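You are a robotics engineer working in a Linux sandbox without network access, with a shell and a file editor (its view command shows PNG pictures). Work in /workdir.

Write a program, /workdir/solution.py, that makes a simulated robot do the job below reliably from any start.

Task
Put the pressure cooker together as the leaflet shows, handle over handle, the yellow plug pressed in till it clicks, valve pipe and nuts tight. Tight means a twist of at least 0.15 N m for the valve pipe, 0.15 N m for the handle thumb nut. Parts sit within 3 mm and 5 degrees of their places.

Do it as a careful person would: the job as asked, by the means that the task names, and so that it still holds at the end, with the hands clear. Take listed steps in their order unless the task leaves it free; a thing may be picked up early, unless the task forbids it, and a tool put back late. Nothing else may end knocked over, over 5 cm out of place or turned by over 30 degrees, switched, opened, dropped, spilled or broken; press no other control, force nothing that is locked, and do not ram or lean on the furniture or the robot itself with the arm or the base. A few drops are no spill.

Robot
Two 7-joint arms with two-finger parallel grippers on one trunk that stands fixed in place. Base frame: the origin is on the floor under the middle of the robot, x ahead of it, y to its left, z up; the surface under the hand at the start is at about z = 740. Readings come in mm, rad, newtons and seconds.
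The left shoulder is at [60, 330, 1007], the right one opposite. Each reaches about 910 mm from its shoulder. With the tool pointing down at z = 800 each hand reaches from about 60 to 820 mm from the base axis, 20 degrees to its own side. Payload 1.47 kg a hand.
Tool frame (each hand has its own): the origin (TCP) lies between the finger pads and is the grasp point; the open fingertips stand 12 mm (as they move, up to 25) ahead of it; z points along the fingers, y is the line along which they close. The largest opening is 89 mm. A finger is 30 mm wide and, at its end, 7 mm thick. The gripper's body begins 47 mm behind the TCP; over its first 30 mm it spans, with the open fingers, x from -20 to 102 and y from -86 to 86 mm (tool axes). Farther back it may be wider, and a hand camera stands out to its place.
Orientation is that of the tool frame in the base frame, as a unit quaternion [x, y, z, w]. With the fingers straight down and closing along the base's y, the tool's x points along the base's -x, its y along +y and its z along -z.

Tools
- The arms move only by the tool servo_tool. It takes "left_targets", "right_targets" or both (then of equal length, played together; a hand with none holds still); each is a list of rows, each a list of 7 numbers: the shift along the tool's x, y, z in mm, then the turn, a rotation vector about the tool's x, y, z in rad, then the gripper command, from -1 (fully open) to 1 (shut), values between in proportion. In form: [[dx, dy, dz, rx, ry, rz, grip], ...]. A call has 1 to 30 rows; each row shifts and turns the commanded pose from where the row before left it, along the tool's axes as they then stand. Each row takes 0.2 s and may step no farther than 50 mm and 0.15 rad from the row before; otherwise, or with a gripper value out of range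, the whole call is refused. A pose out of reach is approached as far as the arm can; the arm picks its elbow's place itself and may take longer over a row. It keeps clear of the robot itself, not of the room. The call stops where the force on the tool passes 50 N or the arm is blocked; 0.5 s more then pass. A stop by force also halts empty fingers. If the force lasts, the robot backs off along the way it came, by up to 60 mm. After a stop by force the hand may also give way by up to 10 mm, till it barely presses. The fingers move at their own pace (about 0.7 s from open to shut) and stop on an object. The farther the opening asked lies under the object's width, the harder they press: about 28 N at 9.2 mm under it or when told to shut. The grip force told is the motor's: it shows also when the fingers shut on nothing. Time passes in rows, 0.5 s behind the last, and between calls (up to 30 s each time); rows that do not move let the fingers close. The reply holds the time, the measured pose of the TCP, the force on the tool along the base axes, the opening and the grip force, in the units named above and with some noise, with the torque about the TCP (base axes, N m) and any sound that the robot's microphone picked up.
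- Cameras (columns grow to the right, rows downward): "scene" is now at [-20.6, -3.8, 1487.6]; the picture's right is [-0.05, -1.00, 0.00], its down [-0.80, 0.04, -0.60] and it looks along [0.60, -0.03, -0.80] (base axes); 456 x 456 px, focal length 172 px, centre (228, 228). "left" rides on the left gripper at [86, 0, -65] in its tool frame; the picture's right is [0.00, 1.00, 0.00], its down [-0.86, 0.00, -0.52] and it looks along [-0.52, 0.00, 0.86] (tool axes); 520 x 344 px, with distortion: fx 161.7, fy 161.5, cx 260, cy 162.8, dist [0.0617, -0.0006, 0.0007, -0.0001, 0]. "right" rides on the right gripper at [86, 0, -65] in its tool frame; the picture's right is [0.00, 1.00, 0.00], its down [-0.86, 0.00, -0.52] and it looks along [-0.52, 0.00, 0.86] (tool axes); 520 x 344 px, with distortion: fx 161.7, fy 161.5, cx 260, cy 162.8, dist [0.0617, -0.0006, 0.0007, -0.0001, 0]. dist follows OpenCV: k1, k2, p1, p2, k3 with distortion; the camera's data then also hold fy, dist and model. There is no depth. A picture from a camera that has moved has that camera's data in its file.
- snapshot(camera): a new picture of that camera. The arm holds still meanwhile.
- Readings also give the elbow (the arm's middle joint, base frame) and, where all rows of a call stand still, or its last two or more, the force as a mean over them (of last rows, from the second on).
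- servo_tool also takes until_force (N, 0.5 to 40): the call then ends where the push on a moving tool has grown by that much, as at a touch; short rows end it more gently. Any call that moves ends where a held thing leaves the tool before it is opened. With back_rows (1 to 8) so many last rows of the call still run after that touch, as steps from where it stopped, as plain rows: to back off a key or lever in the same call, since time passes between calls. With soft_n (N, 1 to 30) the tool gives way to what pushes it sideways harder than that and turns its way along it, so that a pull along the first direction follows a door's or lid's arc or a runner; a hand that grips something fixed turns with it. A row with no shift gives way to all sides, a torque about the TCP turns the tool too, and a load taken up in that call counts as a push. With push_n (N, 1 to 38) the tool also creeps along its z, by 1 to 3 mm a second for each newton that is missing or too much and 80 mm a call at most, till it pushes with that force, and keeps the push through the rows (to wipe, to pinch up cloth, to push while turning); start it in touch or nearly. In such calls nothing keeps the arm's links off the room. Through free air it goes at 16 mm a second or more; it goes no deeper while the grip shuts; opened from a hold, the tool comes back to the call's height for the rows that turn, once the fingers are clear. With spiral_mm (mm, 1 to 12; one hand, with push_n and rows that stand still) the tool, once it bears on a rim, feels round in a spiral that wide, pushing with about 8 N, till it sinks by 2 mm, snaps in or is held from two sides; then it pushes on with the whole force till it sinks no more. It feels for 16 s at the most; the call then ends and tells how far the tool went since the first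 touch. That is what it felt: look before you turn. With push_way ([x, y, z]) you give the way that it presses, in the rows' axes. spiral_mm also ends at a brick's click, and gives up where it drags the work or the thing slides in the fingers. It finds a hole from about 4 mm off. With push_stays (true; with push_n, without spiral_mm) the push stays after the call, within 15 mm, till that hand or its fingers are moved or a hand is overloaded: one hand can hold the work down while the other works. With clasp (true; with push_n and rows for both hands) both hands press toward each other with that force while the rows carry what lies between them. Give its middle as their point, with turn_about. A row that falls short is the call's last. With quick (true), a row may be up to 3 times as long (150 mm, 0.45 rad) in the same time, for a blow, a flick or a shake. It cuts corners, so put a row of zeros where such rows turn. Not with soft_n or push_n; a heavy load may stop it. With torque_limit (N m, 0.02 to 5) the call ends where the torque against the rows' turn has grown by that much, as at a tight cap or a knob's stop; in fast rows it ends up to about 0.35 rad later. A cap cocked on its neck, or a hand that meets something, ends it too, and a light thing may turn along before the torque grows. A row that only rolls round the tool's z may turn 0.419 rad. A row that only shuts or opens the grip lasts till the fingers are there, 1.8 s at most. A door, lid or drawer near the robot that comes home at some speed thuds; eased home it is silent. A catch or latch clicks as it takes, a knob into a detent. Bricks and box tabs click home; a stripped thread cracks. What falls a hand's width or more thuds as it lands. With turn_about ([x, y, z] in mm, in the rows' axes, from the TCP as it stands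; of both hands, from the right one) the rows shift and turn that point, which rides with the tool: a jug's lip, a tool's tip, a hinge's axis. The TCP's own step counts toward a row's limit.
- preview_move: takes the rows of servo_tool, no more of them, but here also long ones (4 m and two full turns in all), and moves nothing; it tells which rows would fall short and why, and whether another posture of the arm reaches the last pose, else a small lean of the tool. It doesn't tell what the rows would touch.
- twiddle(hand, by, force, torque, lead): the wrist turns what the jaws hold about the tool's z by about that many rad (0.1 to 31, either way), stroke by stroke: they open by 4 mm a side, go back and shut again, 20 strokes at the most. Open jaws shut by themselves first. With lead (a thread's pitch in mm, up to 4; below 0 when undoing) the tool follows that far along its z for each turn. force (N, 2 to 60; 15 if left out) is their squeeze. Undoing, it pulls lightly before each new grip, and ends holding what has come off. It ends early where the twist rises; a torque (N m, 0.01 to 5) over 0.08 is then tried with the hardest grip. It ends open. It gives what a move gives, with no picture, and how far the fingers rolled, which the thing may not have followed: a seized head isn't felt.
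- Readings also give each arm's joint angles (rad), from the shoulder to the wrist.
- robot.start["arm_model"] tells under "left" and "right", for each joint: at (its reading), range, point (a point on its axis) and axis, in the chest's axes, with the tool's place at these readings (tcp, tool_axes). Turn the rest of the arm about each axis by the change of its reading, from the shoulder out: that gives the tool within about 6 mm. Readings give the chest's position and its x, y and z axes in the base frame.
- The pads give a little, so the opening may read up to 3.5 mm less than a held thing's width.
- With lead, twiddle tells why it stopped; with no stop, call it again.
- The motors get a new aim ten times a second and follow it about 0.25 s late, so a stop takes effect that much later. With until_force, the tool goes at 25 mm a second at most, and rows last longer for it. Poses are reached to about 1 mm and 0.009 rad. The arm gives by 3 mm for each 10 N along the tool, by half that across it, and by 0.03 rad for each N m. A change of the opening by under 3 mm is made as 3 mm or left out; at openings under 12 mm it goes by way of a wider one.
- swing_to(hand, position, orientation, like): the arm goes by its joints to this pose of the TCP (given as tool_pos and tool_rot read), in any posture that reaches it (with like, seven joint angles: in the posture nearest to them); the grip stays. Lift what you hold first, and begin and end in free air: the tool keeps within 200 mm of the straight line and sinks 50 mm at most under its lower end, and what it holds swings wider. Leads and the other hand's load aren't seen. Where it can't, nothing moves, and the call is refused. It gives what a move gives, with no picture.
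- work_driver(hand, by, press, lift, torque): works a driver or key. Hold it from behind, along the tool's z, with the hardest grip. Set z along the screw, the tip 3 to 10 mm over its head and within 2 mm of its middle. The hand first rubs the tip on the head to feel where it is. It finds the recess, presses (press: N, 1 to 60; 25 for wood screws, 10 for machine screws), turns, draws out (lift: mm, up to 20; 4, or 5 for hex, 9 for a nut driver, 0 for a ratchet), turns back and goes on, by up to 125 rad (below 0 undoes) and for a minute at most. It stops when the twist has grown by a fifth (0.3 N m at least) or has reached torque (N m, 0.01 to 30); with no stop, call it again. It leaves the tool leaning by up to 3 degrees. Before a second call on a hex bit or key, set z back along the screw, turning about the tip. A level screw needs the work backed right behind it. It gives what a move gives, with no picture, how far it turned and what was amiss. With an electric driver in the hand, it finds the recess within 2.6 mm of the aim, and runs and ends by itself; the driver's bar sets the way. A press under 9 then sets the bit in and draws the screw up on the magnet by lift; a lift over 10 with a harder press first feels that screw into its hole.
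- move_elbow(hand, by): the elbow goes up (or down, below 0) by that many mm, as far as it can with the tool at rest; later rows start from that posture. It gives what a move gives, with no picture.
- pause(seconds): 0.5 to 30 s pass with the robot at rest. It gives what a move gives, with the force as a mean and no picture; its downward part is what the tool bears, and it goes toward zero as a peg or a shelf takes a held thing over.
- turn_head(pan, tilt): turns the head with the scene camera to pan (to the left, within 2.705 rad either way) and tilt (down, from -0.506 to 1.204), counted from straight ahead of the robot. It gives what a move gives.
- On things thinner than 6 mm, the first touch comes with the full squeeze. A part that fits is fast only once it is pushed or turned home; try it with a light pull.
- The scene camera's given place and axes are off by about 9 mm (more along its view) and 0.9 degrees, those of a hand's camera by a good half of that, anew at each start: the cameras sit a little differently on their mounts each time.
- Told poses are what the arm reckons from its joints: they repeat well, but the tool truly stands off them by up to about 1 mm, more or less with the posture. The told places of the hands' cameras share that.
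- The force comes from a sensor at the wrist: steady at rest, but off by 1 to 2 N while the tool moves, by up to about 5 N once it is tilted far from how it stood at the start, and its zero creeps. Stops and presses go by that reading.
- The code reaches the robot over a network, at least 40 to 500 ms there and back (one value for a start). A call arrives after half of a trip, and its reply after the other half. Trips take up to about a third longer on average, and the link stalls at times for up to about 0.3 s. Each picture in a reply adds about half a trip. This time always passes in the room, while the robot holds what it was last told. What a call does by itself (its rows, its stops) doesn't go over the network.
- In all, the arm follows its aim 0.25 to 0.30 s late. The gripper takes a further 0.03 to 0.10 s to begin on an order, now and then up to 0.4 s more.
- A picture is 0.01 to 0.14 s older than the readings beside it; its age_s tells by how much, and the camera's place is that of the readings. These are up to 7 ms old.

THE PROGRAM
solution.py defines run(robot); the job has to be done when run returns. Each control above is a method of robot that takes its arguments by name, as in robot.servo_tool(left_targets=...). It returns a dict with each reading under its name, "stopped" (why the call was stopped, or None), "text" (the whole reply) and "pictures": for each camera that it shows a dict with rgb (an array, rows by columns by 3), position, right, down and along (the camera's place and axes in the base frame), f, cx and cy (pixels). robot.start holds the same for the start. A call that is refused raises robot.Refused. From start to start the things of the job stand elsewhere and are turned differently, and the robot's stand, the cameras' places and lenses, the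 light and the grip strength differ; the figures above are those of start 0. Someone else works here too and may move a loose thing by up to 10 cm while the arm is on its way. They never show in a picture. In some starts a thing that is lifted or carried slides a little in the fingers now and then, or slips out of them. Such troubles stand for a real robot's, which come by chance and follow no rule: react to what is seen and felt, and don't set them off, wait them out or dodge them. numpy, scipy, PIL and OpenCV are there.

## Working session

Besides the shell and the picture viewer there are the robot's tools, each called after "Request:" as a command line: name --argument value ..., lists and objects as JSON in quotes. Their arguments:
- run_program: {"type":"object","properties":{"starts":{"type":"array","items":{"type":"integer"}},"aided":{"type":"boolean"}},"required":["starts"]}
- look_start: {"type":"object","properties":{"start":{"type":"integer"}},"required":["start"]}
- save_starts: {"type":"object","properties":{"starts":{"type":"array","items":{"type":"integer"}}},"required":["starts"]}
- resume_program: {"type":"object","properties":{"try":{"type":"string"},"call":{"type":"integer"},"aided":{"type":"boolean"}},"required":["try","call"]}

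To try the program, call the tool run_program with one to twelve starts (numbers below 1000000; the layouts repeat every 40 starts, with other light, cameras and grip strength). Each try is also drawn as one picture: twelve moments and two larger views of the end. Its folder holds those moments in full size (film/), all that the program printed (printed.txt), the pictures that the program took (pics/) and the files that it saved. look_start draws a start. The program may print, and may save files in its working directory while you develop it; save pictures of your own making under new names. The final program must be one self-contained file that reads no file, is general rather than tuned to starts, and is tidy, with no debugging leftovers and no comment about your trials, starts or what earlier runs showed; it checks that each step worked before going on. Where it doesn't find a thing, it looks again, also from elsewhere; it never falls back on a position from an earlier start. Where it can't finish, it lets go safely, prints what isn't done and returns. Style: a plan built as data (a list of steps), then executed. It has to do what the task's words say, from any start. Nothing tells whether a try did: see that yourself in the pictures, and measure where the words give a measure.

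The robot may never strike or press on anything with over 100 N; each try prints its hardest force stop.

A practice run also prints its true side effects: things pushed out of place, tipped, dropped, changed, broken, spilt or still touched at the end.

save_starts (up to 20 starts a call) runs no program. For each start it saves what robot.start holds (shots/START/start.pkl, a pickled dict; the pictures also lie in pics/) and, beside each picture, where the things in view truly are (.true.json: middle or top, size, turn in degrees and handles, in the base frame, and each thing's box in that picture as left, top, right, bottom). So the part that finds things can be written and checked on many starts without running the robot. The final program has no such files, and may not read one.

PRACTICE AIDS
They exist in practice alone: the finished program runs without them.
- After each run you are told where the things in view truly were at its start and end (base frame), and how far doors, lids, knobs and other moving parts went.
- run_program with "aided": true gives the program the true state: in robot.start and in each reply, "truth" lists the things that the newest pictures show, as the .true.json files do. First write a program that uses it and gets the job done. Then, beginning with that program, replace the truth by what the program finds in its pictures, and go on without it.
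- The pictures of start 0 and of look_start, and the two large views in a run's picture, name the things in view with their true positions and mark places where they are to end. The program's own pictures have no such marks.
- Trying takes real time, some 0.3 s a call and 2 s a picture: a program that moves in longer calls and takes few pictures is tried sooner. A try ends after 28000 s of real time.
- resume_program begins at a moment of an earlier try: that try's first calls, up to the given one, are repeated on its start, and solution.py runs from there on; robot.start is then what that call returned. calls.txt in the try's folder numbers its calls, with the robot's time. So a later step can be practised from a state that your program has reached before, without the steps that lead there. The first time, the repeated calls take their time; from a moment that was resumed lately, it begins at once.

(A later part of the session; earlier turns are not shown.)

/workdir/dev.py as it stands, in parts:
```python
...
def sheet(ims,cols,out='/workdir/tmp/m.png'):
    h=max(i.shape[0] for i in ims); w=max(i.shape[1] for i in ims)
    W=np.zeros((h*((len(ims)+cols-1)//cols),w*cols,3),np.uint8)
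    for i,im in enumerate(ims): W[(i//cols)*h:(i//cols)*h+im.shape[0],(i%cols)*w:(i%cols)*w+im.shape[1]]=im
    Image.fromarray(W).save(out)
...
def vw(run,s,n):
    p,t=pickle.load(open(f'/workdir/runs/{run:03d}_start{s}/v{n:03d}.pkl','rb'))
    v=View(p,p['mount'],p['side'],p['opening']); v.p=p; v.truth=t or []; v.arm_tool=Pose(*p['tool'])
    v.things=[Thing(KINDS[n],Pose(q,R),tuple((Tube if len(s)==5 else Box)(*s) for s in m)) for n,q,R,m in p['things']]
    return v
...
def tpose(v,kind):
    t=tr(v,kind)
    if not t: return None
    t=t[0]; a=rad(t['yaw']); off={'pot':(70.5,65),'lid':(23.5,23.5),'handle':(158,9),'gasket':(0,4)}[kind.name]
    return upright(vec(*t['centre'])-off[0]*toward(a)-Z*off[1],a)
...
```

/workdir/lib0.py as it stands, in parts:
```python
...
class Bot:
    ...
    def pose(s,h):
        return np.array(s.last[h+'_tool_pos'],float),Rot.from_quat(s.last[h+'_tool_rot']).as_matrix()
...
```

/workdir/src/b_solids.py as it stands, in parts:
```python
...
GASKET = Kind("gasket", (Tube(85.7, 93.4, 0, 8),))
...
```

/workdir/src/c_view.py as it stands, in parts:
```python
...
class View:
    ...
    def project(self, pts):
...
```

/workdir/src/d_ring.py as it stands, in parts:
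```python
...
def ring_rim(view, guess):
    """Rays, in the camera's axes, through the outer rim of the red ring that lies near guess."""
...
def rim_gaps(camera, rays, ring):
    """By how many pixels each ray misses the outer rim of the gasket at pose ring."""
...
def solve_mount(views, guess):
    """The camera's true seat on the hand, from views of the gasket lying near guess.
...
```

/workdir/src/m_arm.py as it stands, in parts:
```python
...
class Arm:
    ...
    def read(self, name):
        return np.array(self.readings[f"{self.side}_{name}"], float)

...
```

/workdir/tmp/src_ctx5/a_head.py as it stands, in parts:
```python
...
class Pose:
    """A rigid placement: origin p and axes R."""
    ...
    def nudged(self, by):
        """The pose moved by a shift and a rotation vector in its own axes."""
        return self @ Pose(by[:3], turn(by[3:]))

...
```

```bash
cd /workdir && cat src/o_hands.py
```

```text
# ---------------------------------------------------------------- taking things up and setting them down

HOVER = 32.0
PECKS = 24
SPOTS = np.array([(x, y, 0) for x, y in product(np.arange(-4, 4.1, 0.2), repeat=2)])

Grip = namedtuple("Grip", "pose opening width")
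Load = namedtuple("Load", "arm thing grip held")


def tips_at(p, axes, width):
    """The tool pose with these axes that has the middle of the fingertips at p, when they hold this width."""
    return Pose(p - axes[:, 2] * tip_length(width), axes)


def ready_grips(thing):
    """Grips on a small part from which it can be set on its seat: they leave its lower end free."""
    kind, axis = thing.kind, thing.pose.R[:, 2]
    if axis[2] < -0.2:
        return []
    if is_lying(thing):
        lean = rad(8)
        tips = thing.pose @ (Z * (kind.hold + FINGER)) + Z * (FINGER * np.sin(lean) - kind.body.outer)
        poses = [tips_at(tips, pointing_down(heading(-axis), -lean), kind.width)]
    else:
        poses = [tips_at(thing.pose @ (Z * kind.hold), pointing_down(yaw), kind.width) for yaw in degrees(0, 345, 15)]
    return [Grip(pose, kind.width + room, kind.width) for pose in poses for room in (16, 9)]


def laying_axes(thing, grip):
    """The tool's axes for laying the part down from this grip: as it was or, if it was head down, on its side."""
    x, _, z = grip.pose.R.T @ thing.pose.R[:, 2]
    return grip.pose.R if thing.pose.R[2, 2] > -0.2 else pointing_down(0, np.arctan(z / (x or 1e-9)))


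def spare_grips(thing):
    """Grips on a small part that are only good for laying it elsewhere."""
    kind, lying, grips = thing.kind, is_lying(thing), []
    centre = thing.pose @ (Z * (kind.body.low + kind.body.high) / 2)
    floor = (thing.pose @ wireframe(kind.solids))[:, 2].min()
    heights = floor, floor + TRAY_RIM - TRAY_FLOOR + 0.8
    for turned, lean, side, z in product(degrees(0, 330, 90 if lying else 30), degrees(-24, 24, 12), (-8, 0, 8), heights):
        axes = pointing_down(heading(thing.pose.R[:, 2 if lying else 0]) + turned, lean)
        endwise = lying and abs(np.sin(turned)) > 0.5
        width, p = (kind.height, thing.middle) if endwise else (kind.width, centre)
        if side * lean >= 0 and (kind is not PIPE if endwise else z < centre[2] - 0.7):
            tips = vec(p[0], p[1], z + FINGER * abs(np.sin(lean))) + side * unit(axes[:, 0] * (1, 1, 0))
            grips.append(Grip(tips_at(tips, axes, width), width + 10, width))
    return [grip for grip in grips if -0.45 < laying_axes(thing, grip)[2, 0] < 0.93]


class Hands(Bench):
    """The bench, with ways to take things up and to set them down."""

    def grip_merit(self, arm, thing, grip):
        on_stand = thing.kind is WASHER and thing.pose.p[2] > TABLE + TRAY_FLOOR + 1
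        if on_stand and abs(np.sin(2 * (grip.pose.yaw - self.one(RESTS).pose.yaw))) > 0.28:
            return -1  # the fingers would ride up on the stand's corners
        merit = self.fitness(arm, grip.pose, grip.opening, thing)
        if merit > 0 and not on_stand:
            merit = min(merit, self.fitness(arm, grip.pose, grip.width, thing) + 1)
        return merit if merit < 0 else (min(merit, 6) + 0.2 * min(grip.opening - grip.width, 16)
                                        + 1 + np.cos(grip.pose.yaw) + 20 * (1 - grip.pose.R[2, 2]))

    def grip_for(self, arm, thing, grips, move):
        """The grip that has most room both where the thing lies and where the move takes it."""
        def merit(grip):
            there = self.fitness(arm, move @ grip.pose, grip.opening, thing)
            return min(self.grip_merit(arm, thing, grip), 2 * there) + 0.01 * there

        return best(grips, merit, f"there is no room to take the {thing.kind.name}")

    def still_there(self, view, thing, within):
        if thing.kind in SMALL:
            return coverage(view, thing.kind, thing.pose) > 0.5
        return self.track(view, Thing(thing.kind, thing.pose, thing.mounted)) < within

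    def take(self, arm, thing, grip):
        """Close the hand on the thing. Returns the thing's pose in the tool frame."""
        arm.set_opening(grip.opening)
        self.travel(arm, grip.pose.shifted(Z * HOVER))
        if not self.still_there(arm.look(), thing, max(4.5, 0.3 * (grip.opening - grip.width))):
            raise Trouble(f"the {thing.kind.name} is no longer where it was seen")
        arm.touch(-Z * (HOVER - 3), 5, 5)
        if arm.tool.p[2] > grip.pose.p[2] + 6:
            self.barred.append(grip.pose)
            raise Trouble(f"the fingers met something on their way to the {thing.kind.name}")
        arm.settle(grip.pose.shifted(Z * 3), 0.4 if thing.kind in SMALL else 1.0)
        if is_lying(thing):
            arm.touch(-Z * 6, 3)
        else:
            arm.touch(-Z * 3, 4)
        arm.set_opening(0)
        if abs(arm.opening - grip.width) > 2.5:
            self.barred.append(grip.pose)
            raise Trouble(f"the fingers missed the {thing.kind.name}")
        held = arm.tool.inverse() @ thing.pose
        return held.shifted((grip.pose.inverse() @ thing.pose).p[1] * Y - held.p[1] * Y)

    def pick(self, arm, thing, grip):
        """Take the thing and lift it clear."""
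        self.load = Load(arm, thing, grip, self.take(arm, thing, grip))
        self.things.remove(thing)
        arm.move(arm.aim.shifted(Z * 25), step=10)
        self.check_load()

    def is_held(self):
        return self.load.arm.opening > self.load.grip.width - 2.5

    def check_load(self):
        if not self.is_held():
            raise Trouble(f"the {self.load.thing.kind.name} slipped out of the fingers")

    def carry(self, pose, to):
        """Bring what is held to pose, over the thing to, and see that both are as they should be."""
        arm, thing, grip, held = self.load
        self.travel(arm, pose @ held.inverse())
        self.check_load()
        view = arm.look()
        view.covers.append((thing.solids, pose))
        if thing.kind is not LID and not self.still_there(view, to, 9):
            raise Trouble(f"the {to.kind.name} is no longer where it was seen")

    def let_go(self, arm, opening):
        self.load = None
        arm.set_opening(opening)
        arm.move(arm.aim.shifted(Z * 30), step=15)

    def lay_down(self, pose):
        """Set what is held down at pose."""
        arm, thing, grip, held = self.load
        self.travel(arm, (pose @ held.inverse()).shifted(Z * 15))
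        arm.touch(-Z * 20, 3)
        self.things.append(Thing(thing.kind, pose, thing.mounted))
        self.let_go(arm, grip.opening)

    def drag(self, thing, grips, goal):
        """Slide the thing to goal, by the best of the grips, which are given in its own frame."""
        start = thing.pose
        angle = wrap(goal.yaw - start.yaw)
        angles = [angle] + [angle - np.sign(angle) * 2 * np.pi] * (abs(angle) > 2.4)

        def way(angle, count):
            return [upright(start.p + share * (goal.p - start.p), start.yaw + share * angle)
                    for share in np.linspace(0, 1, count)]

        def merit(option):
            arm, grip, angle = option
            poses = [pose @ grip.pose for pose in way(angle, 9)]
            rolls = np.unwrap([arm.roll(pose) for pose in poses])
            room = min(20 * (MOST_ROLL - np.abs(rolls).max()), *(arm.slack(pose.shifted(Z * HOVER)) / 3 for pose in poses))
            return room if room < 0 else min(room, 12) + 6 * (grip.width > 20) + (arm is self.arms["right"])

        arm, grip, angle = best(list(product(self.arms.values(), grips, angles)), merit, f"the {thing.kind.name} is out of reach")
        self.take(arm, thing, grip._replace(pose=start @ grip.pose))
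        held = thing.pose.inverse() @ arm.aim
        arm.follow([pose @ held for pose in way(angle, int(max(apart(goal.p, start.p) / 10, abs(angle) / 0.06)) + 3)])
        end = arm.tool @ held.inverse()
        thing.pose = upright((*end.p[:2], start.p[2]), end.yaw)
        self.let_go(arm, grip.opening)

    def best_grip(self, arm, thing, grips):
        """The grip that has most room, or None."""
        merits = [self.grip_merit(arm, thing, grip) for grip in grips]
        return grips[int(np.argmax(merits))] if max(merits, default=-1) > 0 else None

    def make_room(self, arm, thing):
        """Shift the part or, where the fingers do not get at it, one of its neighbours."""
        near = [other for other in self.all_of(*SMALL) if apart(other.middle, thing.middle) < 75]
        for other in sorted(near, key=lambda other: apart(other.middle, thing.middle)):
            other = other if other is thing else self.inspect(arm, other)
            grip = other and self.best_grip(arm, other, spare_grips(other))
            if grip:
                return self.shift(arm, other, grip)
        raise Trouble(f"the fingers do not get at the {thing.kind.name}")

    def shift(self, arm, thing, grip):
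        """Lay a small part where, and turned so that, a ready grip has room."""
        tray, held = self.one(TRAYS[0]).pose, grip.pose.inverse() @ thing.pose
        rest = resting(thing.kind, laying_axes(thing, grip) @ held.R)
        poses = [upright(tray @ vec(x, y, TRAY_FLOOR), yaw) @ rest
                 for x, y, yaw in product(range(-120, 71, 38), (-66, -22, 22, 66), degrees(0, 330, 30))]

        def merit(pose):
            laid, tool = Thing(thing.kind, pose), pose @ held.inverse()
            ready = min(ready_grips(laid), key=lambda ready: abs(arm.roll(ready.pose)))
            if (max(abs(arm.roll(ready.pose)) + 0.5, abs(arm.roll(tool))) > MOST_ROLL
                    or any(apart(other.middle, laid.middle) < 45 for other in self.all_of(*SMALL) if other is not thing)):
                return -1
            room = min(self.fitness(arm, tool, grip.opening, thing), self.fitness(arm, ready.pose, ready.opening, thing))
            return room * (2 - abs(arm.roll(ready.pose)) / 3 - apart(laid.middle, thing.middle) / 1000)

        pose = best(poses, merit, f"there is no room to lay the {thing.kind.name} down")
        self.pick(arm, thing, grip)
        self.lay_down(pose)

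    def fetch(self, kind):
        """Take up a small part of this kind."""
        for _ in range(4):
            thing = self.find(kind)
            arm = self.nearest_arm(thing.middle)
            grip = self.best_grip(arm, thing, ready_grips(thing))
            if grip:
                return self.pick(arm, thing, grip)
            self.make_room(arm, thing)
        raise Trouble(f"the {kind.name} could not be taken up")

    def insert(self, pose, seat):
        """Lower what is held to pose, trying the likeliest spots round about till it has entered the seat."""
        arm, goal = self.load.arm, pose @ self.load.held.inverse()
        odds = np.exp(-norm(SPOTS, axis=1))
        height = seat.mouth + 6
        for _ in range(PECKS):
            arm.settle(goal.shifted(SPOTS[odds.argmax()] + Z * height), 0.3)
            arm.touch(-Z * (height + 3), seat.push)
            self.check_load()
            off = arm.tool.p - goal.p
            if off[2] < seat.mouth - seat.entry:
                return off[2]
            odds *= 1 - 0.95 * np.exp(-(norm(SPOTS[:, :2] - off[:2], axis=1) / seat.play) ** 4)
            height = max(off[2], seat.mouth) + 2.5
            arm.move(arm.aim.shifted(Z * (height - off[2])))
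        raise Trouble(f"the {seat.kind.name} did not go on its seat")

    def back_off(self):
        """Put back what is held, and bring both hands into free air."""
        for arm in self.arms.values():
            arm.aim = arm.tool
        if self.load and self.is_held() and not self.load.arm.touch(Z * 20, 12, 4):
            self.lay_down(self.load.thing.pose)
        self.load = None
        for arm in self.arms.values():
            if arm.grip > 0.9:
                arm.set_opening(min(arm.opening + 12, FULL_OPENING))
            if arm.aim.p[2] < 960:
                arm.approach(arm.aim.shifted(Z * 50 - arm.aim.R[:, 2] * 30 * (arm.aim.R[2, 2] < -0.5)), step=20)
```

```bash
cd /workdir && cat src/p_steps.py src/z_plan.py
```

```text
# ---------------------------------------------------------------- the steps

# Where a part goes: its origin in the frame of what takes it; how high over that it first meets the mark
# (the solids that take it); how far it must then sink to have entered, under what push and with what play.
Seat = namedtuple("Seat", "kind x z mouth entry push play mark", defaults=((),))
RIM_SEAT = Seat(LID, 0, LID_SEAT, 12, 9, 5, 2.0)
PLUG_SEAT = Seat(PLUG, SOCKET_X, SOCKET_TOP - 8, 8, 2.5, 7, 0.8, LID.solids[4:5])
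WASHER_SEAT = Seat(WASHER, 0, BOSS_TOP, 11.4, 6, 3, 0.55, LID.solids[2:4])
PIPE_SEAT = Seat(PIPE, 0, BOSS_TOP + 3, 8.4, 1.8, 3, 0.7, LID.solids[2:4])
WEIGHT_SEAT = Seat(WEIGHT, 0, BOSS_TOP + 16.7, 15.6, 10, 3, 0.7, (PIPE.body.moved(0, BOSS_TOP + 3),))
HANDLE_SEAT = Seat(HANDLE, 0, BRACKET_TOP, 25, 19, 4, 0.7)
NUT_SEATS = [Seat(NUT, x, BRACKET_TOP + TAB_TOP, 13, 1.2, 2.5, 0.7) for x in STUDS_X]
HANDLE_WAY = rad(120)
STROKE = 4.2
TIGHT = 0.21
# Where the left hand holds the cooker: the fingertips' x and z on the lid, and the lean of the wrist.
BY_BRACKET, BY_HANDLES = (125, 5, rad(20)), (218, -3, rad(35))


class Job(Hands):
    """The steps of the leaflet. Each looks first, so that it can be tried again after a mishap."""

    def __init__(self, robot):
        super().__init__(robot)
        self.begun = set()
        self.lid_home = None

    def get_bearings(self):
        """Find the things on the table, and gauge the right camera at the gasket."""
        for shift in STATION_SHIFTS:
            self.survey(shift)
            if len(self.all_of(POT, GASKET, LID)) == 3:
                gasket = self.one(GASKET)
                gasket.pose = Pose(self.gauge(self.arms["right"], gasket.pose.p))
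                return
        raise Trouble("pot, lid and gasket were not all found")

    def pot_merit(self, goal):
        """How well both hands can work at the pot and beside it, once it is drawn to goal."""
        start = self.one(POT).pose.p
        trays = [Box(-165, 165, -120, 120, -1, 1).gap(tray.pose.inverse() @ goal.p[None])[0] - 84
                 for tray in self.all_of(*TRAYS)]
        room = trays + [min(apart(thing.middle, goal.p) - 135, from_path(thing.middle, start, goal.p) - 100)
                        for thing in self.all_of(*SMALL) if apart(thing.middle, start) > 95]
        room += [apart(thing.middle, goal @ (X * 220)) - 110 for thing in self.all_of(HANDLE)]
        room += [self.arms[side].slack(Pose(goal @ vec(x, 0, 240), pointing_down(np.pi)))
                 for side, x in (("left", 0), ("right", STUDS_X[1]))]
        return -1 if min(trays) < 3 else 500 - norm(np.minimum(np.array(room) - 25, 0)) - 0.04 * abs(goal.p[1] + 20)

    def stand_pot(self):
        """Draw the pot to where both hands reach all of it."""
        x = max(540, self.one(TRAYS[0]).pose.p[0] - 105)
        grips = [Grip(Pose((185, 0, 128), pointing_down(yaw)), 60, 27.5) for yaw in (0, np.pi)]
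        grips += [Grip(upright(np.zeros(3), at) @ Pose((87, 0, 127), pointing_down(yaw)), 50, 14.3)
                  for at in degrees(30, 330, 15) for yaw in (np.pi / 2, -np.pi / 2)]
        for _ in range(4):
            pot = self.find(POT)
            goal = best([upright((x, y, TABLE), HANDLE_WAY) for y in range(-160, 141, 10)], self.pot_merit, "no room for the pot")
            if (abs(pot.pose.p[0] - x) < 15 and abs(wrap(goal.yaw - pot.pose.yaw)) < rad(12)
                    and self.pot_merit(pot.pose) > self.pot_merit(goal) - 8):
                return
            self.drag(pot, grips, goal)
        raise Trouble("the pot did not come to its place")

    def lay_gasket(self):
        """Lay the gasket round the pot's lip, and again if it has come to lie askew."""
        arm = self.arms["right"]
        for _ in range(4):
            pot, gasket = self.find(POT), self.find(GASKET)
            seat = Pose(pot.pose.p + Z * FLANGE)
            if apart(gasket.pose.p, seat.p) < 3.5 and abs(gasket.pose.p[2] - seat.p[2]) < 2 and gasket.pose.tilt < rad(1.5):
                self.fitted.append(GASKET)
                pot.mounted = (GASKET.body.moved(0, FLANGE),)
                return
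            move = seat.shifted(Z * 20) @ gasket.pose.inverse()
            grips = [Grip(gasket.pose @ upright(Z * z, at) @ tips_at(X * 89.6, pointing_down(yaw), 8.3), 30, 8.3)
                     for z in (0.5, 2.5) for at in degrees(0, 345, 15) for yaw in (np.pi / 2, -np.pi / 2)]
            self.pick(arm, gasket, self.grip_for(arm, gasket, grips, move))
            self.carry(seat.shifted(Z * 35), pot)
            arm.settle(seat.shifted(Z * 12) @ self.load.held.inverse())
            arm.touch(-Z * 14, 3)
            self.let_go(arm, 20)
            self.put(GASKET, seat)
        raise Trouble("the gasket does not lie in its place")

    def gauge_left(self):
        self.gauge(self.arms["left"], self.one(POT).pose.p + Z * FLANGE)
        self.survey()

    def pick_lid(self, arm, lid, goal):
        """Take the lid by its boss, so that it can be set down at goal."""
        grips = [Grip(lid.pose @ tips_at(Z * 23, pointing_down(yaw), 27.9), 56, 27.9) for yaw in degrees(0, 345, 15)]
        self.pick(arm, lid, self.grip_for(arm, lid, grips, goal @ lid.pose.inverse()))

    def set_lid(self):
        arm = self.arms["left"]
        pot = self.find(POT, arm)
        lid = self.find(LID, arm)
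        seat, self.lid_home = pot.pose.shifted(Z * LID_SEAT), lid.pose
        self.pick_lid(arm, lid, seat)
        self.carry(seat.shifted(Z * 36), pot)
        self.insert(seat, RIM_SEAT)
        self.let_go(arm, 56)
        self.things.append(Thing(LID, seat, lid.mounted))
        self.fitted.append(LID)
        self.begun.add(RIM_SEAT)

    def lid_is_askew(self):
        """Look at the lid from three sides. Tells whether it rides on the pot's lip."""
        arm, lid = self.arms["left"], self.one(LID)
        pose, share = spot_tilt(self.look_round(arm, lid.pose.p + Z * 15), lid)
        if share < 0.35 or (pose.tilt < rad(2.5) and pose.p[2] < TABLE + LID_SEAT + 2.5):
            return False
        lid.pose = pose
        return True

    def mend_lid(self):
        """Where the lid has come askew, lift it off, put pot and gasket right, and set it on again."""
        if LID in self.fitted and self.lid_is_askew():
            arm, lid = self.arms["left"], self.one(LID)
            home = upright(self.lid_home.p, lid.pose.yaw)
            self.pick_lid(arm, lid, home)
            self.fitted = [kind for kind in self.fitted if kind not in (GASKET, LID)]
            self.one(POT).mounted = ()
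            self.lay_down(home)
        if GASKET not in self.fitted:
            self.survey()
            self.stand_pot()
            self.lay_gasket()
        if LID not in self.fitted:
            self.set_lid()
            self.line_up()

    def recover(self):
        """Back off after a mishap, and see that it has not upset the lid."""
        self.back_off()
        if RIM_SEAT in self.begun:
            self.mend_lid()

    def find_pot_handle(self, arm):
        """See which way the pot's handle points under the lid, from other sides if need be."""
        pot = self.one(POT)
        for side in (None, *(pot.pose.yaw + degrees(0, 270, 90))):
            if side is not None:
                self.look_over(arm, pot.pose.p + Z * LIP + 55 * toward(side), 215, side + np.pi / 2)
            pose, score = spot_turn(self.view, pot, pot.pose, self.covers(pot), 0.03)
            if score > 0.21:
                pot.pose = fit([self.view], POT.solids[2:], pose, vec(0, 0, 0, 0, 0, 0.1), covers=self.covers(pot))[0]
                return pot.pose.yaw
        raise Trouble("the pot's handle does not show")

    def line_up(self, within=rad(2.5)):
        """Turn the lid till its bracket stands over the pot's handle."""
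        arm = self.arms["right"]
        grips = [Grip(tips_at(vec(122, 0, 10), pointing_down(yaw), 26), 46, 26) for yaw in (0, np.pi)]
        for _ in range(4):
            lid = self.find(LID, arm)
            yaw = self.find_pot_handle(arm)
            if abs(wrap(yaw - lid.pose.yaw)) < within:
                return
            self.drag(lid, grips, upright(lid.pose.p, yaw))
        raise Trouble("the lid did not come round")

    def sight(self, arm, seat):
        """Look down on the seat. Returns the pose that the part is to have there."""
        lid = self.one(LID)
        at = vec(np.mean(STUDS_X) if seat is HANDLE_SEAT else seat.x, 0, seat.z + seat.mouth)
        for _ in range(2):
            view = self.look_across(arm, lid, lid.pose @ at, 135)
            if self.track(view, lid, True) < 15:
                pose = lid.pose
                if seat.mark:
                    pose = fit([view], seat.mark, pose, LEVEL, (1.5, 1.2), [(lid.solids, pose)])[0]
                return pose @ Pose((seat.x, 0, seat.z))
            self.find(LID, arm)
        raise Trouble(f"the seat of the {seat.kind.name} does not show")

    def bears(self, seat):
        """Whether the part shows on its seat, once it has been brought there."""
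        if seat not in self.begun:
            return False
        lid = self.find(LID, self.arms["right"])
        return coverage(self.view, seat.kind, lid.pose @ Pose((seat.x, 0, seat.z))) > 0.5

    def mount(self, seat):
        self.fitted.append(seat.kind)
        self.one(LID).mounted += tuple(solid.moved(seat.x, seat.z) for solid in seat.kind.solids)

    def place(self, seat, roll=None):
        """Fetch a small part and set it on its seat, at about this roll of the wrist. Returns the arm, still holding it."""
        kind = seat.kind
        p = self.sight(self.arms["right"], seat).p
        self.fetch(kind)
        arm, held = self.load.arm, self.load.held

        def merit(pose):
            goal = pose @ held.inverse()
            room = self.fitness(arm, goal.shifted(Z * (seat.mouth + 10)), kind.width + 12)
            if goal.R[2, 2] > -0.8:
                return room if room < 0 else room + 1 + np.cos(arm.roll(goal))
            return room if room < 0 else room + 1 + np.cos(goal.yaw if roll is None else arm.roll(goal) - roll)

        pose = best([upright(p, yaw) for yaw in degrees(0, 350, 10)], merit, f"there is no room to set the {kind.name} down")
        self.carry(pose.shifted(Z * (seat.mouth + 14)), self.one(LID))
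        self.begun.add(seat)
        self.insert(pose, seat)
        return arm

    def put_on(self, seat):
        if not self.bears(seat):
            self.let_go(self.place(seat), seat.kind.width + 12)
            if not self.bears(seat):
                raise Trouble(f"the {seat.kind.name} is not on its seat")
        self.mount(seat)

    def feel_top(self, pose, kind):
        """Set the shut fingers on top of the part that should be at pose. Returns by how much it stands higher."""
        arm = self.arms["right"]
        top = tips_at(pose @ (Z * kind.height), pointing_down(pose.yaw + np.pi / 2), 0)
        arm.set_opening(0)
        self.travel(arm, top.shifted(Z * 14))
        arm.settle(arm.aim, 0.6)
        arm.touch(-Z * 18, 4)
        return arm.tool.p[2] - top.p[2]

    def press_home(self, seat):
        """Press the part till it clicks."""
        arm = self.arms["right"]
        proud = self.feel_top(self.sight(arm, seat), seat.kind) - arm.tool.p[2]
        arm.follow([arm.aim] * 12, push_n=37)
        arm.ease()
        proud += arm.tool.p[2]
        self.let_go(arm, 40)
        if abs(proud) > (2.5 if arm.clicks else 1):
            raise Trouble(f"the {seat.kind.name} is not home")

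    def hold_handles(self, x, z, lean):
        """Shut the left hand on the lid's bracket or the handles, with the wrist leaning outward."""
        arm = self.arms["left"]
        pose = self.one(LID).pose @ tips_at(vec(x, 0, z), pointing_down(np.pi, -lean), 27)
        arm.set_opening(FULL_OPENING)
        arm.move(pose @ Pose(-Z * 130), pose @ Pose(-Z * 65))
        if arm.touch(pose.p - arm.aim.p, 6, 5):
            raise Trouble("the fingers met something on their way to the handles")
        arm.set_opening(0)
        if abs(arm.opening - 27) > 2.5:
            raise Trouble("the fingers missed the handles")

    def leave_handles(self):
        arm = self.arms["left"]
        arm.set_opening(60)
        arm.move(arm.aim @ Pose(-Z * 100))
        self.park(arm)

    def screw_grip(self, seat, p, yaw=None):
        """The right hand's pose on a threaded part at p; where no yaw is given, rolled back for a full stroke."""
        yaw = self.arms["right"].bearing(p) + np.pi + STROKE / 2 if yaw is None else yaw
        return tips_at(vec(*p[:2], TABLE + LID_SEAT + seat.z + seat.kind.body.low + 3), pointing_down(yaw), seat.kind.width)

    def take_hold(self, seat, grip):
        arm = self.arms["right"]
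        arm.settle(grip, 0.7)
        arm.set_opening(0)
        if abs(arm.opening - seat.kind.width) > 2.5:
            if 3 < arm.opening < 10:
                self.begun.remove(seat)  # the fingers hold the bare thread
            raise Trouble(f"the fingers missed the {seat.kind.name} on its thread")

    def stroke(self, seat, push):
        """Turn the part in the fingers as far as the wrist goes, and let go. Tells whether the twist rose on the way."""
        arm = self.arms["right"]
        risen = arm.spin(STROKE / 2 - arm.roll(arm.aim), 0.2, torque_limit=0.08, push_n=push)["stopped"]
        arm.ease()
        arm.set_opening(seat.kind.width + 9)
        return bool(risen)

    def run_down(self, seat, push):
        """Look where the part is and give it up to three strokes. Tells whether the twist has risen."""
        arm, risen = self.arms["right"], False
        grip = self.screw_grip(seat, self.sight(arm, seat).p)
        arm.set_opening(seat.kind.width + 9)
        self.travel(arm, grip.shifted(Z * 35))
        for _ in range(3):
            if not risen:
                arm.spin(-STROKE / 2 - arm.roll(arm.aim), 0.4)
                self.take_hold(seat, grip)
                risen = self.stroke(seat, push)
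        arm.move(arm.aim.shifted(Z * 35))
        return risen

    def tighten(self, seat, hold):
        """Turn the part in small steps while the left hand holds the cooker. Tells whether the wrist feels it tight."""
        arm, tight = self.arms["right"], False
        pose = self.sight(arm, seat)
        grip = self.screw_grip(seat, pose.p, pose.yaw + 0.25)
        self.travel(arm, grip.shifted(Z * 35))
        self.hold_handles(*hold)
        for _ in range(3):
            if not tight:
                arm.move(grip)
                rest = arm.twist()
                self.take_hold(seat, grip)
                tight = any(arm.creep(0.08) - rest > TIGHT for _ in range(6))
                arm.set_opening(seat.kind.width + 9)
        self.leave_handles()
        arm.move(arm.aim.shifted(Z * 35))
        return tight

    def screw_on(self, seat, push, hold):
        """Set the part on its thread, turn it down and tighten it."""
        kind = seat.kind
        if seat not in self.begun:
            arm = self.place(seat, -STROKE / 2)
            if arm.side == "right" and arm.tool.R[2, 2] < -0.99:
                self.stroke(seat, push)
            self.let_go(arm, kind.width + 9)
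        else:
            self.line_up(rad(6))
        if not any(self.run_down(seat, push) and self.tighten(seat, hold) for _ in range(8)):
            raise Trouble(f"the {kind.name} did not get tight")
        arm = self.arms["right"]
        proud = self.feel_top(self.sight(arm, seat), kind)
        self.let_go(arm, 40)
        if abs(proud) > 2.5:
            raise Trouble(f"the {kind.name} is not down on its seat")
        self.mount(seat)

    def set_handle(self):
        arm = self.arms["left"]
        if not self.bears(HANDLE_SEAT):
            pose = self.sight(arm, HANDLE_SEAT)
            handle = self.find(HANDLE)
            grips = [Grip(handle.pose @ tips_at(vec(x, 0, 2), pointing_down(yaw), 27.5), 46, 27.5)
                     for x in (122, 145, 168) for yaw in (0, np.pi)]
            self.pick(arm, handle, self.grip_for(arm, handle, grips, pose.shifted(Z * 20) @ handle.pose.inverse()))
            self.carry(pose.shifted(Z * 42), self.one(LID))
            self.begun.add(HANDLE_SEAT)
            self.insert(pose, HANDLE_SEAT)
            self.let_go(arm, 46)
            if not self.bears(HANDLE_SEAT):
                raise Trouble("the handle is not on its seat")
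        self.mount(HANDLE_SEAT)

    def square_handles(self):
        """Squeeze both handles between the fingers, so that one stands right over the other."""
        self.line_up(rad(6))
        self.park(self.arms["right"])
        self.hold_handles(*BY_HANDLES)
        self.leave_handles()

    def clear_hands(self):
        for arm in self.arms.values():
            self.park(arm)

# ---------------------------------------------------------------- the plan

PLAN = [
    ("find the things", Job.get_bearings),
    ("stand the pot within reach", Job.stand_pot),
    ("lay the gasket on the pot", Job.lay_gasket),
    ("gauge the left camera", Job.gauge_left),
    ("set the lid on", Job.set_lid),
    ("turn the lid's bracket over the pot's handle", Job.line_up),
    ("set the plug in its socket", Job.put_on, PLUG_SEAT),
    ("press the plug home", Job.press_home, PLUG_SEAT),
    ("put the washer on", Job.put_on, WASHER_SEAT),
    ("screw the valve pipe tight", Job.screw_on, PIPE_SEAT, 8, BY_BRACKET),
    ("see that the lid still sits true", Job.mend_lid),
    ("turn the lid back over the pot's handle", Job.line_up),
    ("put the weight on", Job.put_on, WEIGHT_SEAT),
    ("put the lid handle on", Job.set_handle),
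    ("screw the inner thumb nut tight", Job.screw_on, NUT_SEATS[0], 3, BY_HANDLES),
    ("screw the outer thumb nut tight", Job.screw_on, NUT_SEATS[1], 2, BY_HANDLES),
    ("square handle over handle", Job.square_handles),
    ("take the hands away", Job.clear_hands),
]
TRIES = 6


def attempt(job, name, action, *details):
    """Carry out one step; after a mishap, back off and try again. Tells whether it is done."""
    for tried in range(TRIES):
        try:
            if tried:
                job.recover()
            action(job, *details)
            return True
        except Trouble as trouble:
            print(f"{name}: {trouble}")
    return False


def run(robot):
    job = Job(robot)
    for index, step in enumerate(PLAN):
        if not attempt(job, *step):
            attempt(job, "let go", Job.back_off)
            attempt(job, *PLAN[-1])
            print("Not done:", "; ".join(name for name, *_ in PLAN[index:-1]))
            return
    print("The pressure cooker is put together.")
```

```bash
cd /workdir && cat src/dbg.py dev.py truthlib.py; cat tmp/x0.py tmp/t4.py
```

```text
# ======================================================= development only
import pickle, re, time, functools, traceback
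np.set_printoptions(precision=1,suppress=True,linewidth=200)
SHORT={'small pressure cooker pot':'pot','lid gasket':'gasket','small pressure cooker lid':'lid','valve washer':'washer','valve weight':'weight','lid handle':'handle','safety plug':'plug','valve pipe':'pipe','handle thumb nut':'nut'}
LOG=open('log.txt','w'); STATE={'n':0,'job':None,'depth':0,'truth':[]}
def log(*a):
    j=STATE['job']; t=j.arms['left'].readings.get('t',0) if j else 0
    print(f"{t:6.1f}"+' '*(1+STATE['depth']),*a,file=LOG,flush=True)
def pp(P): return f"{P.p.round(1).tolist()} y{np.degrees(P.yaw):.1f} t{np.degrees(P.tilt):.0f}"
def show(v):
    if isinstance(v,Pose): return pp(v)
    if isinstance(v,Arm): return v.side
    if isinstance(v,Thing): return v.kind.name+' '+pp(v.pose)
    if isinstance(v,Kind): return v.name
    if isinstance(v,View): return f"#{getattr(v,'n','?')}"
    if type(v).__name__=='Seat': return 'seat '+v.kind.name
    if isinstance(v,list) and len(v)>1: return '[..]'
    if isinstance(v,(tuple,list)): return '('+', '.join(map(show,v))+')'
    if isinstance(v,(float,np.floating)): return f"{v:.2f}"
    if isinstance(v,dict): return 'reply'
    return str(v)
def trace(cls,*names):
    for name in names:
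        if not hasattr(cls,name): continue
        def make(f,name):
            @functools.wraps(f)
            def g(self,*a,**k):
                log('>',name,*map(show,a)); STATE['depth']+=1
                try: r=f(self,*a,**k)
                except Exception as e:
                    STATE['depth']-=1; log('!',name,repr(e)); raise
                STATE['depth']-=1
                if r is not None: log('<',name,show(r))
                return r
            return g
        setattr(cls,name,make(getattr(cls,name),name))
def _look(self):
    r=self.robot.snapshot(camera=self.side); p=dict(r['pictures'][self.side]); STATE['n']+=1; n=STATE['n']
    p.update(opening=self.opening,tool=(self.tool.p,self.tool.R),mount=self.mount,side=self.side)
    j=STATE['job']; p['things']=[(t.kind.name,t.pose.p,t.pose.R,[tuple(s) for s in t.mounted]) for t in j.things]; p['fitted']=[k.name for k in j.fitted]
    p['load']=j.load and (j.load.thing.kind.name,j.load.held.p,j.load.held.R); p['joints']=self.read('joint angles')
    p['where']=[f.name for f in traceback.extract_stack() if f.name not in('g','_look','run','_run')][-4:]
    pickle.dump((p,r.get('truth')),open(f'v{n:03d}.pkl','wb')); STATE['truth']=r.get('truth') or []
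    v=View(p,self.mount,self.side,self.opening); v.n=n
    near=[f"{SHORT[t['name']]}{[int(c) for c in t['centre']]}y{t['yaw']:.0f}t{t['tilt']:.0f}" for t in STATE['truth'] if t['name'] in SHORT and norm(vec(*t['centre'])-self.tool.p)<120]
    log(f'look #{n}',self.side,pp(self.tool),'w',self.opening,'|',' '.join(near).replace(', ',','))
    return v
Arm.look=_look
_call=Arm.call
def _logged(self,name,**o):
    r=_call(self,name,**o); opts={k:v for k,v in o.items() if 'targets' not in k} if name!='swing_to' else 'swung'
    if name!='pause' and (opts or any(f.name=='tighten' for f in traceback.extract_stack()[-8:]) and self.grip>.9 or r['stopped'] or r.get('heard') or STATE.get('grip')!=(self.side,self.grip)):
        log('.',self.side,opts,self.tool.p,'F',self.read('force'),'Tz',self.read('wrist_torque')[2],'w',self.opening,(r['stopped'] or '')[:70],('HEARD '+str(r['heard'])) if r.get('heard') else '')
    STATE['grip']=(self.side,self.grip)
    return r
Arm.call=_logged
_fit=fit
def fit(*a,**k):
    r=_fit(*a,**k)
    if traceback.extract_stack(limit=2)[0].name not in('spot_handle','<listcomp>'): log('fit',pp(r[0]),f'share {r[1]:.2f}')
    return r
_fit_ring=fit_ring
def fit_ring(*a,**k):
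    r=_fit_ring(*a,**k); log('fit_ring',pp(r[0]),f'{np.degrees(r[0].tilt):.1f}',f'misfit {r[1]:.2f}'); return r
_small=small_parts
def small_parts(*a,**k):
    r=_small(*a,**k); log('small',' '.join(f"{t.kind.name}{t.middle.round(1).tolist()}t{np.degrees(t.pose.tilt):.0f}" for t in r)); return r
_coverage=coverage
def coverage(*a,**k):
    r=_coverage(*a,**k)
    if a[1] is not POT: log(f'coverage {r:.2f}')
    return r
trace(Job,'survey','find','gauge','take','shift','insert','sight','recover','feel_top','tighten','run_down','hold_handles','nudge_gasket','line_up','drag','lay_down','bears','lid_is_askew','mend_lid','back_off')
trace(Arm,'swing')
_spot_turn=spot_turn
def spot_turn(*a,**k):
    r=_spot_turn(*a,**k); log(f'spot_turn {np.degrees(r[0].yaw):.0f} score {r[1]:.2f}'); return r
_init=Job.__init__
def _job(self,robot): _init(self,robot); STATE['job']=self
Job.__init__=_job
ALL_SEATS=[PLUG_SEAT,WASHER_SEAT,PIPE_SEAT,WEIGHT_SEAT,HANDLE_SEAT,*NUT_SEATS,RIM_SEAT]
def _step(name,f):
    def g(job,*a):
        log('=====',name); STATE['depth']=0
        pickle.dump(dict(things=[(t.kind.name,t.pose.p,t.pose.R,[tuple(s) for s in t.mounted]) for t in job.things],fitted=[k.name for k in job.fitted],mounts={s:a.mount for s,a in job.arms.items()},begun=[ALL_SEATS.index(s) for s in job.begun],t=job.arms['left'].readings.get('t',0)),open(f"state_{[s[0] for s in PLAN].index(name)+STATE.get('first',0)}.pkl",'wb'))
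        try: return f(job,*a)
        except Exception as e:
            log('!!!!!',name,repr(e)); raise
    return g
PLAN[:]=[(s[0],_step(s[0],s[1]),*s[2:]) for s in PLAN]
def resume(folder,index):
    """continue from the saved state before plan step index"""
    st=pickle.load(open(f'/workdir/runs/{folder}/state_{index}.pkl','rb')); del PLAN[:index]; STATE['first']=index
    kinds={k.name:k for k in (*TRAYS,RESTS,POT,GASKET,LID,HANDLE,*SMALL)}
    def _job(self,robot):
        if 'left_tool_pos' not in robot.start: robot.start.update(robot.pause(seconds=.5))
        _init(self,robot); STATE['job']=self
        self.things=[Thing(kinds[n],Pose(p,R),tuple((Tube if len(s)==5 else Box)(*s) for s in m)) for n,p,R,m in st['things']]
        self.fitted=[kinds[n] for n in st['fitted']]; self.begun={ALL_SEATS[i] for i in st['begun']}
        if LID in self.fitted: self.begun.add(RIM_SEAT); self.lid_home=next(Pose(p,R) for n,p,R,m in pickle.load(open(f'/workdir/runs/{folder}/state_4.pkl','rb'))['things'] if n=='lid')
        for s,a in self.arms.items(): a.mount=st['mounts'][s]; a.grip=float(np.clip(1-2*a.opening/88.8,-1,1))
    Job.__init__=_job
import glob,pickle,json,sys,os
for f in sorted(glob.glob('/workdir/src/[a-z]_*.py')): exec(compile(open(f).read(),f,'exec'))
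from PIL import Image
np.set_printoptions(precision=2,suppress=True,linewidth=160)
def pic(path):
    if path.endswith('.pkl'): return pickle.load(open(path,'rb'))[0]
    d=json.load(open(path[:-4]+'.json')); d={k:(np.array(v) if isinstance(v,list) else v) for k,v in d.items()}
    d['rgb']=np.array(Image.open(path).convert('RGB')); return d
def draw(view,items,centre=None,half=None,size=600,gain=1.0,flip=True):
    """items: list of (solids,pose[,others]) or arrays of 3D points"""
    P=[]
    for it in items:
        if isinstance(it,np.ndarray): P.append(view.project(it.reshape(-1,3)))
        else:
            pts,_=view.outline(*it); P.append(view.project(it[1]@pts))
    A=np.concatenate(P) if P else np.zeros((0,2))
    if centre is None: c=(np.nanmin(A,0)+np.nanmax(A,0))/2
    else: c=view.project(np.array(centre,float)) if len(centre)==3 else np.array(centre,float)
    if half is None: half=np.nanmax(np.abs(A-c))*1.15+4
    s=size/(2*half)*(-1 if flip else 1)
    M=np.array([[s,0,size/2-s*c[0]],[0,s,size/2-s*c[1]]])
    im=np.clip(255*(np.clip(cv2.warpAffine(view.rgb,M,(size,size),flags=cv2.INTER_CUBIC),0,255)/255)**(1/gain),0,255).astype(np.uint8)
    for k,a in enumerate(P):
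        for q in a:
            if np.isfinite(q).all(): cv2.circle(im,tuple(np.round((M[:,:2]@q+M[:,2])*16).astype(int).clip(-99999,99999).tolist()),18,[(0,255,0),(255,0,255),(0,255,255)][k%3],-1,cv2.LINE_AA,4)
    return im
def sheet(ims,cols,out='/workdir/tmp/m.png'):
    h=max(i.shape[0] for i in ims); w=max(i.shape[1] for i in ims)
    W=np.zeros((h*((len(ims)+cols-1)//cols),w*cols,3),np.uint8)
    for i,im in enumerate(ims): W[(i//cols)*h:(i//cols)*h+im.shape[0],(i%cols)*w:(i%cols)*w+im.shape[1]]=im
    Image.fromarray(W).save(out)
def gfit(pics,model,x0,reaches=(4,3,2,1.5,1.5),prior=None,mount=None,verbose=True):
    """model(x)->list of (solids,pose); mount(x)->6 vector. shapes may depend on x."""
    x=np.array(x0,float)
    for reach in reaches:
        obs=[]
        for p in pics:
            v=View(p,mount(x))
            for k,(solids,pose) in enumerate(model(x)):
                eye=pose.inverse()@v.camera.p
                pts,tg=map(np.concatenate,zip(*[e for s in solids for e in s.edges(eye)]))
                keep=v.shows(pose@pts,[(solids,pose)])
                if keep.sum()<3: continue
                uv,n=v.normals(pose,pts[keep],tg[keep]); off,st=v.snap(uv,n,reach)
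                J=[]
                for i in range(len(x)):
                    y=x.copy(); y[i]+=1e-4; s2,p2=model(y)[k]
                    q=np.concatenate([e[0] for s in s2 for e in s.edges(eye)])
                    J.append(((View(p,mount(y)).project(p2@q[keep])-uv)*n).sum(1)/1e-4 if len(q)==len(pts) else np.zeros(len(uv)))
                obs.append((np.array(J).T,off,np.sqrt(st/(st+25))))
        J,off,w=map(np.concatenate,zip(*obs)); ok=np.isfinite(J).all(1); J,off,w=J[ok],off[ok],w[ok]
        pr=np.array(prior,float)
        r=least_squares(lambda d:np.r_[w*(J@d-off),(x+d-x0)/pr*.3],np.zeros(len(x)),loss='cauchy',f_scale=reach/6)
        x=x+r.x
    if verbose: print('n',len(off),'med',np.median(np.abs(J@r.x-off)).round(2))
    return x

def view(path,mount=np.zeros(6),side=None):
    p=pic(path); return View(p,p.get('mount',mount),p.get('side',side),p.get('opening',88.8))
KINDS={k.name:k for k in (*TRAYS,RESTS,POT,GASKET,LID,HANDLE,*SMALL)}
def vw(run,s,n):
    p,t=pickle.load(open(f'/workdir/runs/{run:03d}_start{s}/v{n:03d}.pkl','rb'))
    v=View(p,p['mount'],p['side'],p['opening']); v.p=p; v.truth=t or []; v.arm_tool=Pose(*p['tool'])
    v.things=[Thing(KINDS[n],Pose(q,R),tuple((Tube if len(s)==5 else Box)(*s) for s in m)) for n,q,R,m in p['things']]
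    return v
FULL={'pot':'small pressure cooker pot','gasket':'lid gasket','lid':'small pressure cooker lid','washer':'valve washer','weight':'valve weight','handle':'lid handle','plug':'safety plug','valve pipe':'valve pipe','nut':'handle thumb nut'}
def tr(v,kind): return [t for t in v.truth if t['name']==FULL[kind.name]]
def tpose(v,kind):
    t=tr(v,kind)
    if not t: return None
    t=t[0]; a=rad(t['yaw']); off={'pot':(70.5,65),'lid':(23.5,23.5),'handle':(158,9),'gasket':(0,4)}[kind.name]
    return upright(vec(*t['centre'])-off[0]*toward(a)-Z*off[1],a)
def pp(P): return f"{P.p.round(1).tolist()} y{np.degrees(P.yaw):.1f} t{np.degrees(P.tilt):.0f}"
class FakeRobot:
    def __init__(s,start): s.start=start
def job_at(run,s,index=None,n=None):
    j=Job(FakeRobot(pickle.load(open(f'/workdir/shots/{s%40}/start.pkl','rb')) if os.path.exists(f'/workdir/shots/{s%40}/start.pkl') else pickle.load(open('/workdir/shots/0/start.pkl','rb'))))
    st=pickle.load(open(f'/workdir/runs/{run:03d}_start{s}/state_{index}.pkl','rb')) if n is None else vw(run,s,n).p
    j.things=[Thing(KINDS[n],Pose(q,R),tuple((Tube if len(s)==5 else Box)(*s) for s in m)) for n,q,R,m in st['things']]
    j.fitted=[KINDS[n] for n in st['fitted']]; return j
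import json,pickle,numpy as np
short={'small pressure cooker pot':'pot','lid gasket':'gask','small pressure cooker lid':'lid','valve washer':'wash','valve weight':'wt','lid handle':'hdl','safety plug':'plug','valve pipe':'pipe','handle thumb nut':'nut'}
def truth(s):
    th={}
    for c in ['scene','left','right']:
        d=json.load(open(f'/workdir/shots/{s%40}/pics/000_{c}.true.json'))
        for t in d['things']: th[(t['name'],tuple(t['centre']))]=t
    o={}
    for t in th.values(): o.setdefault(short.get(t['name'],t['name']),[]).append(t)
    return o


resume('037_start1',9)
_i2=Job.__init__
def _j2(self,robot): _i2(self,robot); self.begun.add(PIPE_SEAT)
Job.__init__=_j2
PLAN[:]=[('mend',Job.recover),*PLAN[:2],PLAN[-1]]
```

```bash
cd /workdir && cat > tmp/g1.py <<'EOF'
exec(open('/workdir/dev.py').read())
ims=[]
for run,s,ns in [(44,24,range(4,9)),(44,28,range(4,9))]:
    vs=[vw(run,s,n) for n in ns]
    g=tpose(vs[0],GASKET) or tpose(vs[1],GASKET)
    guess=[t for t in vs[0].things if t.kind is GASKET][0].pose.p
    print(s,'true',g.p,'guess',guess)
    m,ring,mis=solve_mount(vs,guess); print(m*[1,1,1,57,57,57],ring,mis)
    for v in vs:
        rim=ring_rim(v,guess); gaps=rim_gaps(v.told.nudged(m),rim,Pose(ring))
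        print(len(rim),np.percentile(gaps,[10,25,50,75,90]))
        im=np.clip(v.rgb,0,255).astype(np.uint8).copy()
        uv=v.project(v.camera@(rim*100))
        for q,gp in zip(uv,gaps): im[int(round(q[1])),int(round(q[0]))]=(0,255,0) if abs(gp)<0.8 else (0,0,255)
        ims.append(im)
sheet([ims[i] for i in (0,2,4,5,7,9)],3)
EOF
python3 tmp/g1.py
```

```text
24 true [ 665. -285.  752.] guess [ 662. -282.  752.]
[ 5.04 -4.94 -3.5  -0.23  0.05 -0.1 ] [ 665.06 -286.32  752.  ] 0.5939728136314439
266 [0.17 0.22 0.28 0.34 0.42]
250 [0.19 0.24 0.31 0.36 0.42]
178 [0.2  0.26 0.32 0.38 0.43]
169 [0.08 0.14 0.25 0.36 0.47]
149 [-0.46 -0.3   0.01  0.97  1.4 ]
28 true [ 714. -291.  752.] guess [ 710. -294.  752.]
[-0.49  1.65 -1.53  0.21  0.1  -0.43] [ 713.28 -290.73  752.  ] 0.6658555372242364
264 [0.2  0.27 0.38 0.48 0.55]
271 [0.29 0.33 0.38 0.45 0.55]
175 [0.23 0.28 0.34 0.41 0.46]
170 [-0.29 -0.09  0.81  2.02  2.17]
145 [0.15 0.23 0.36 0.44 0.59]
```

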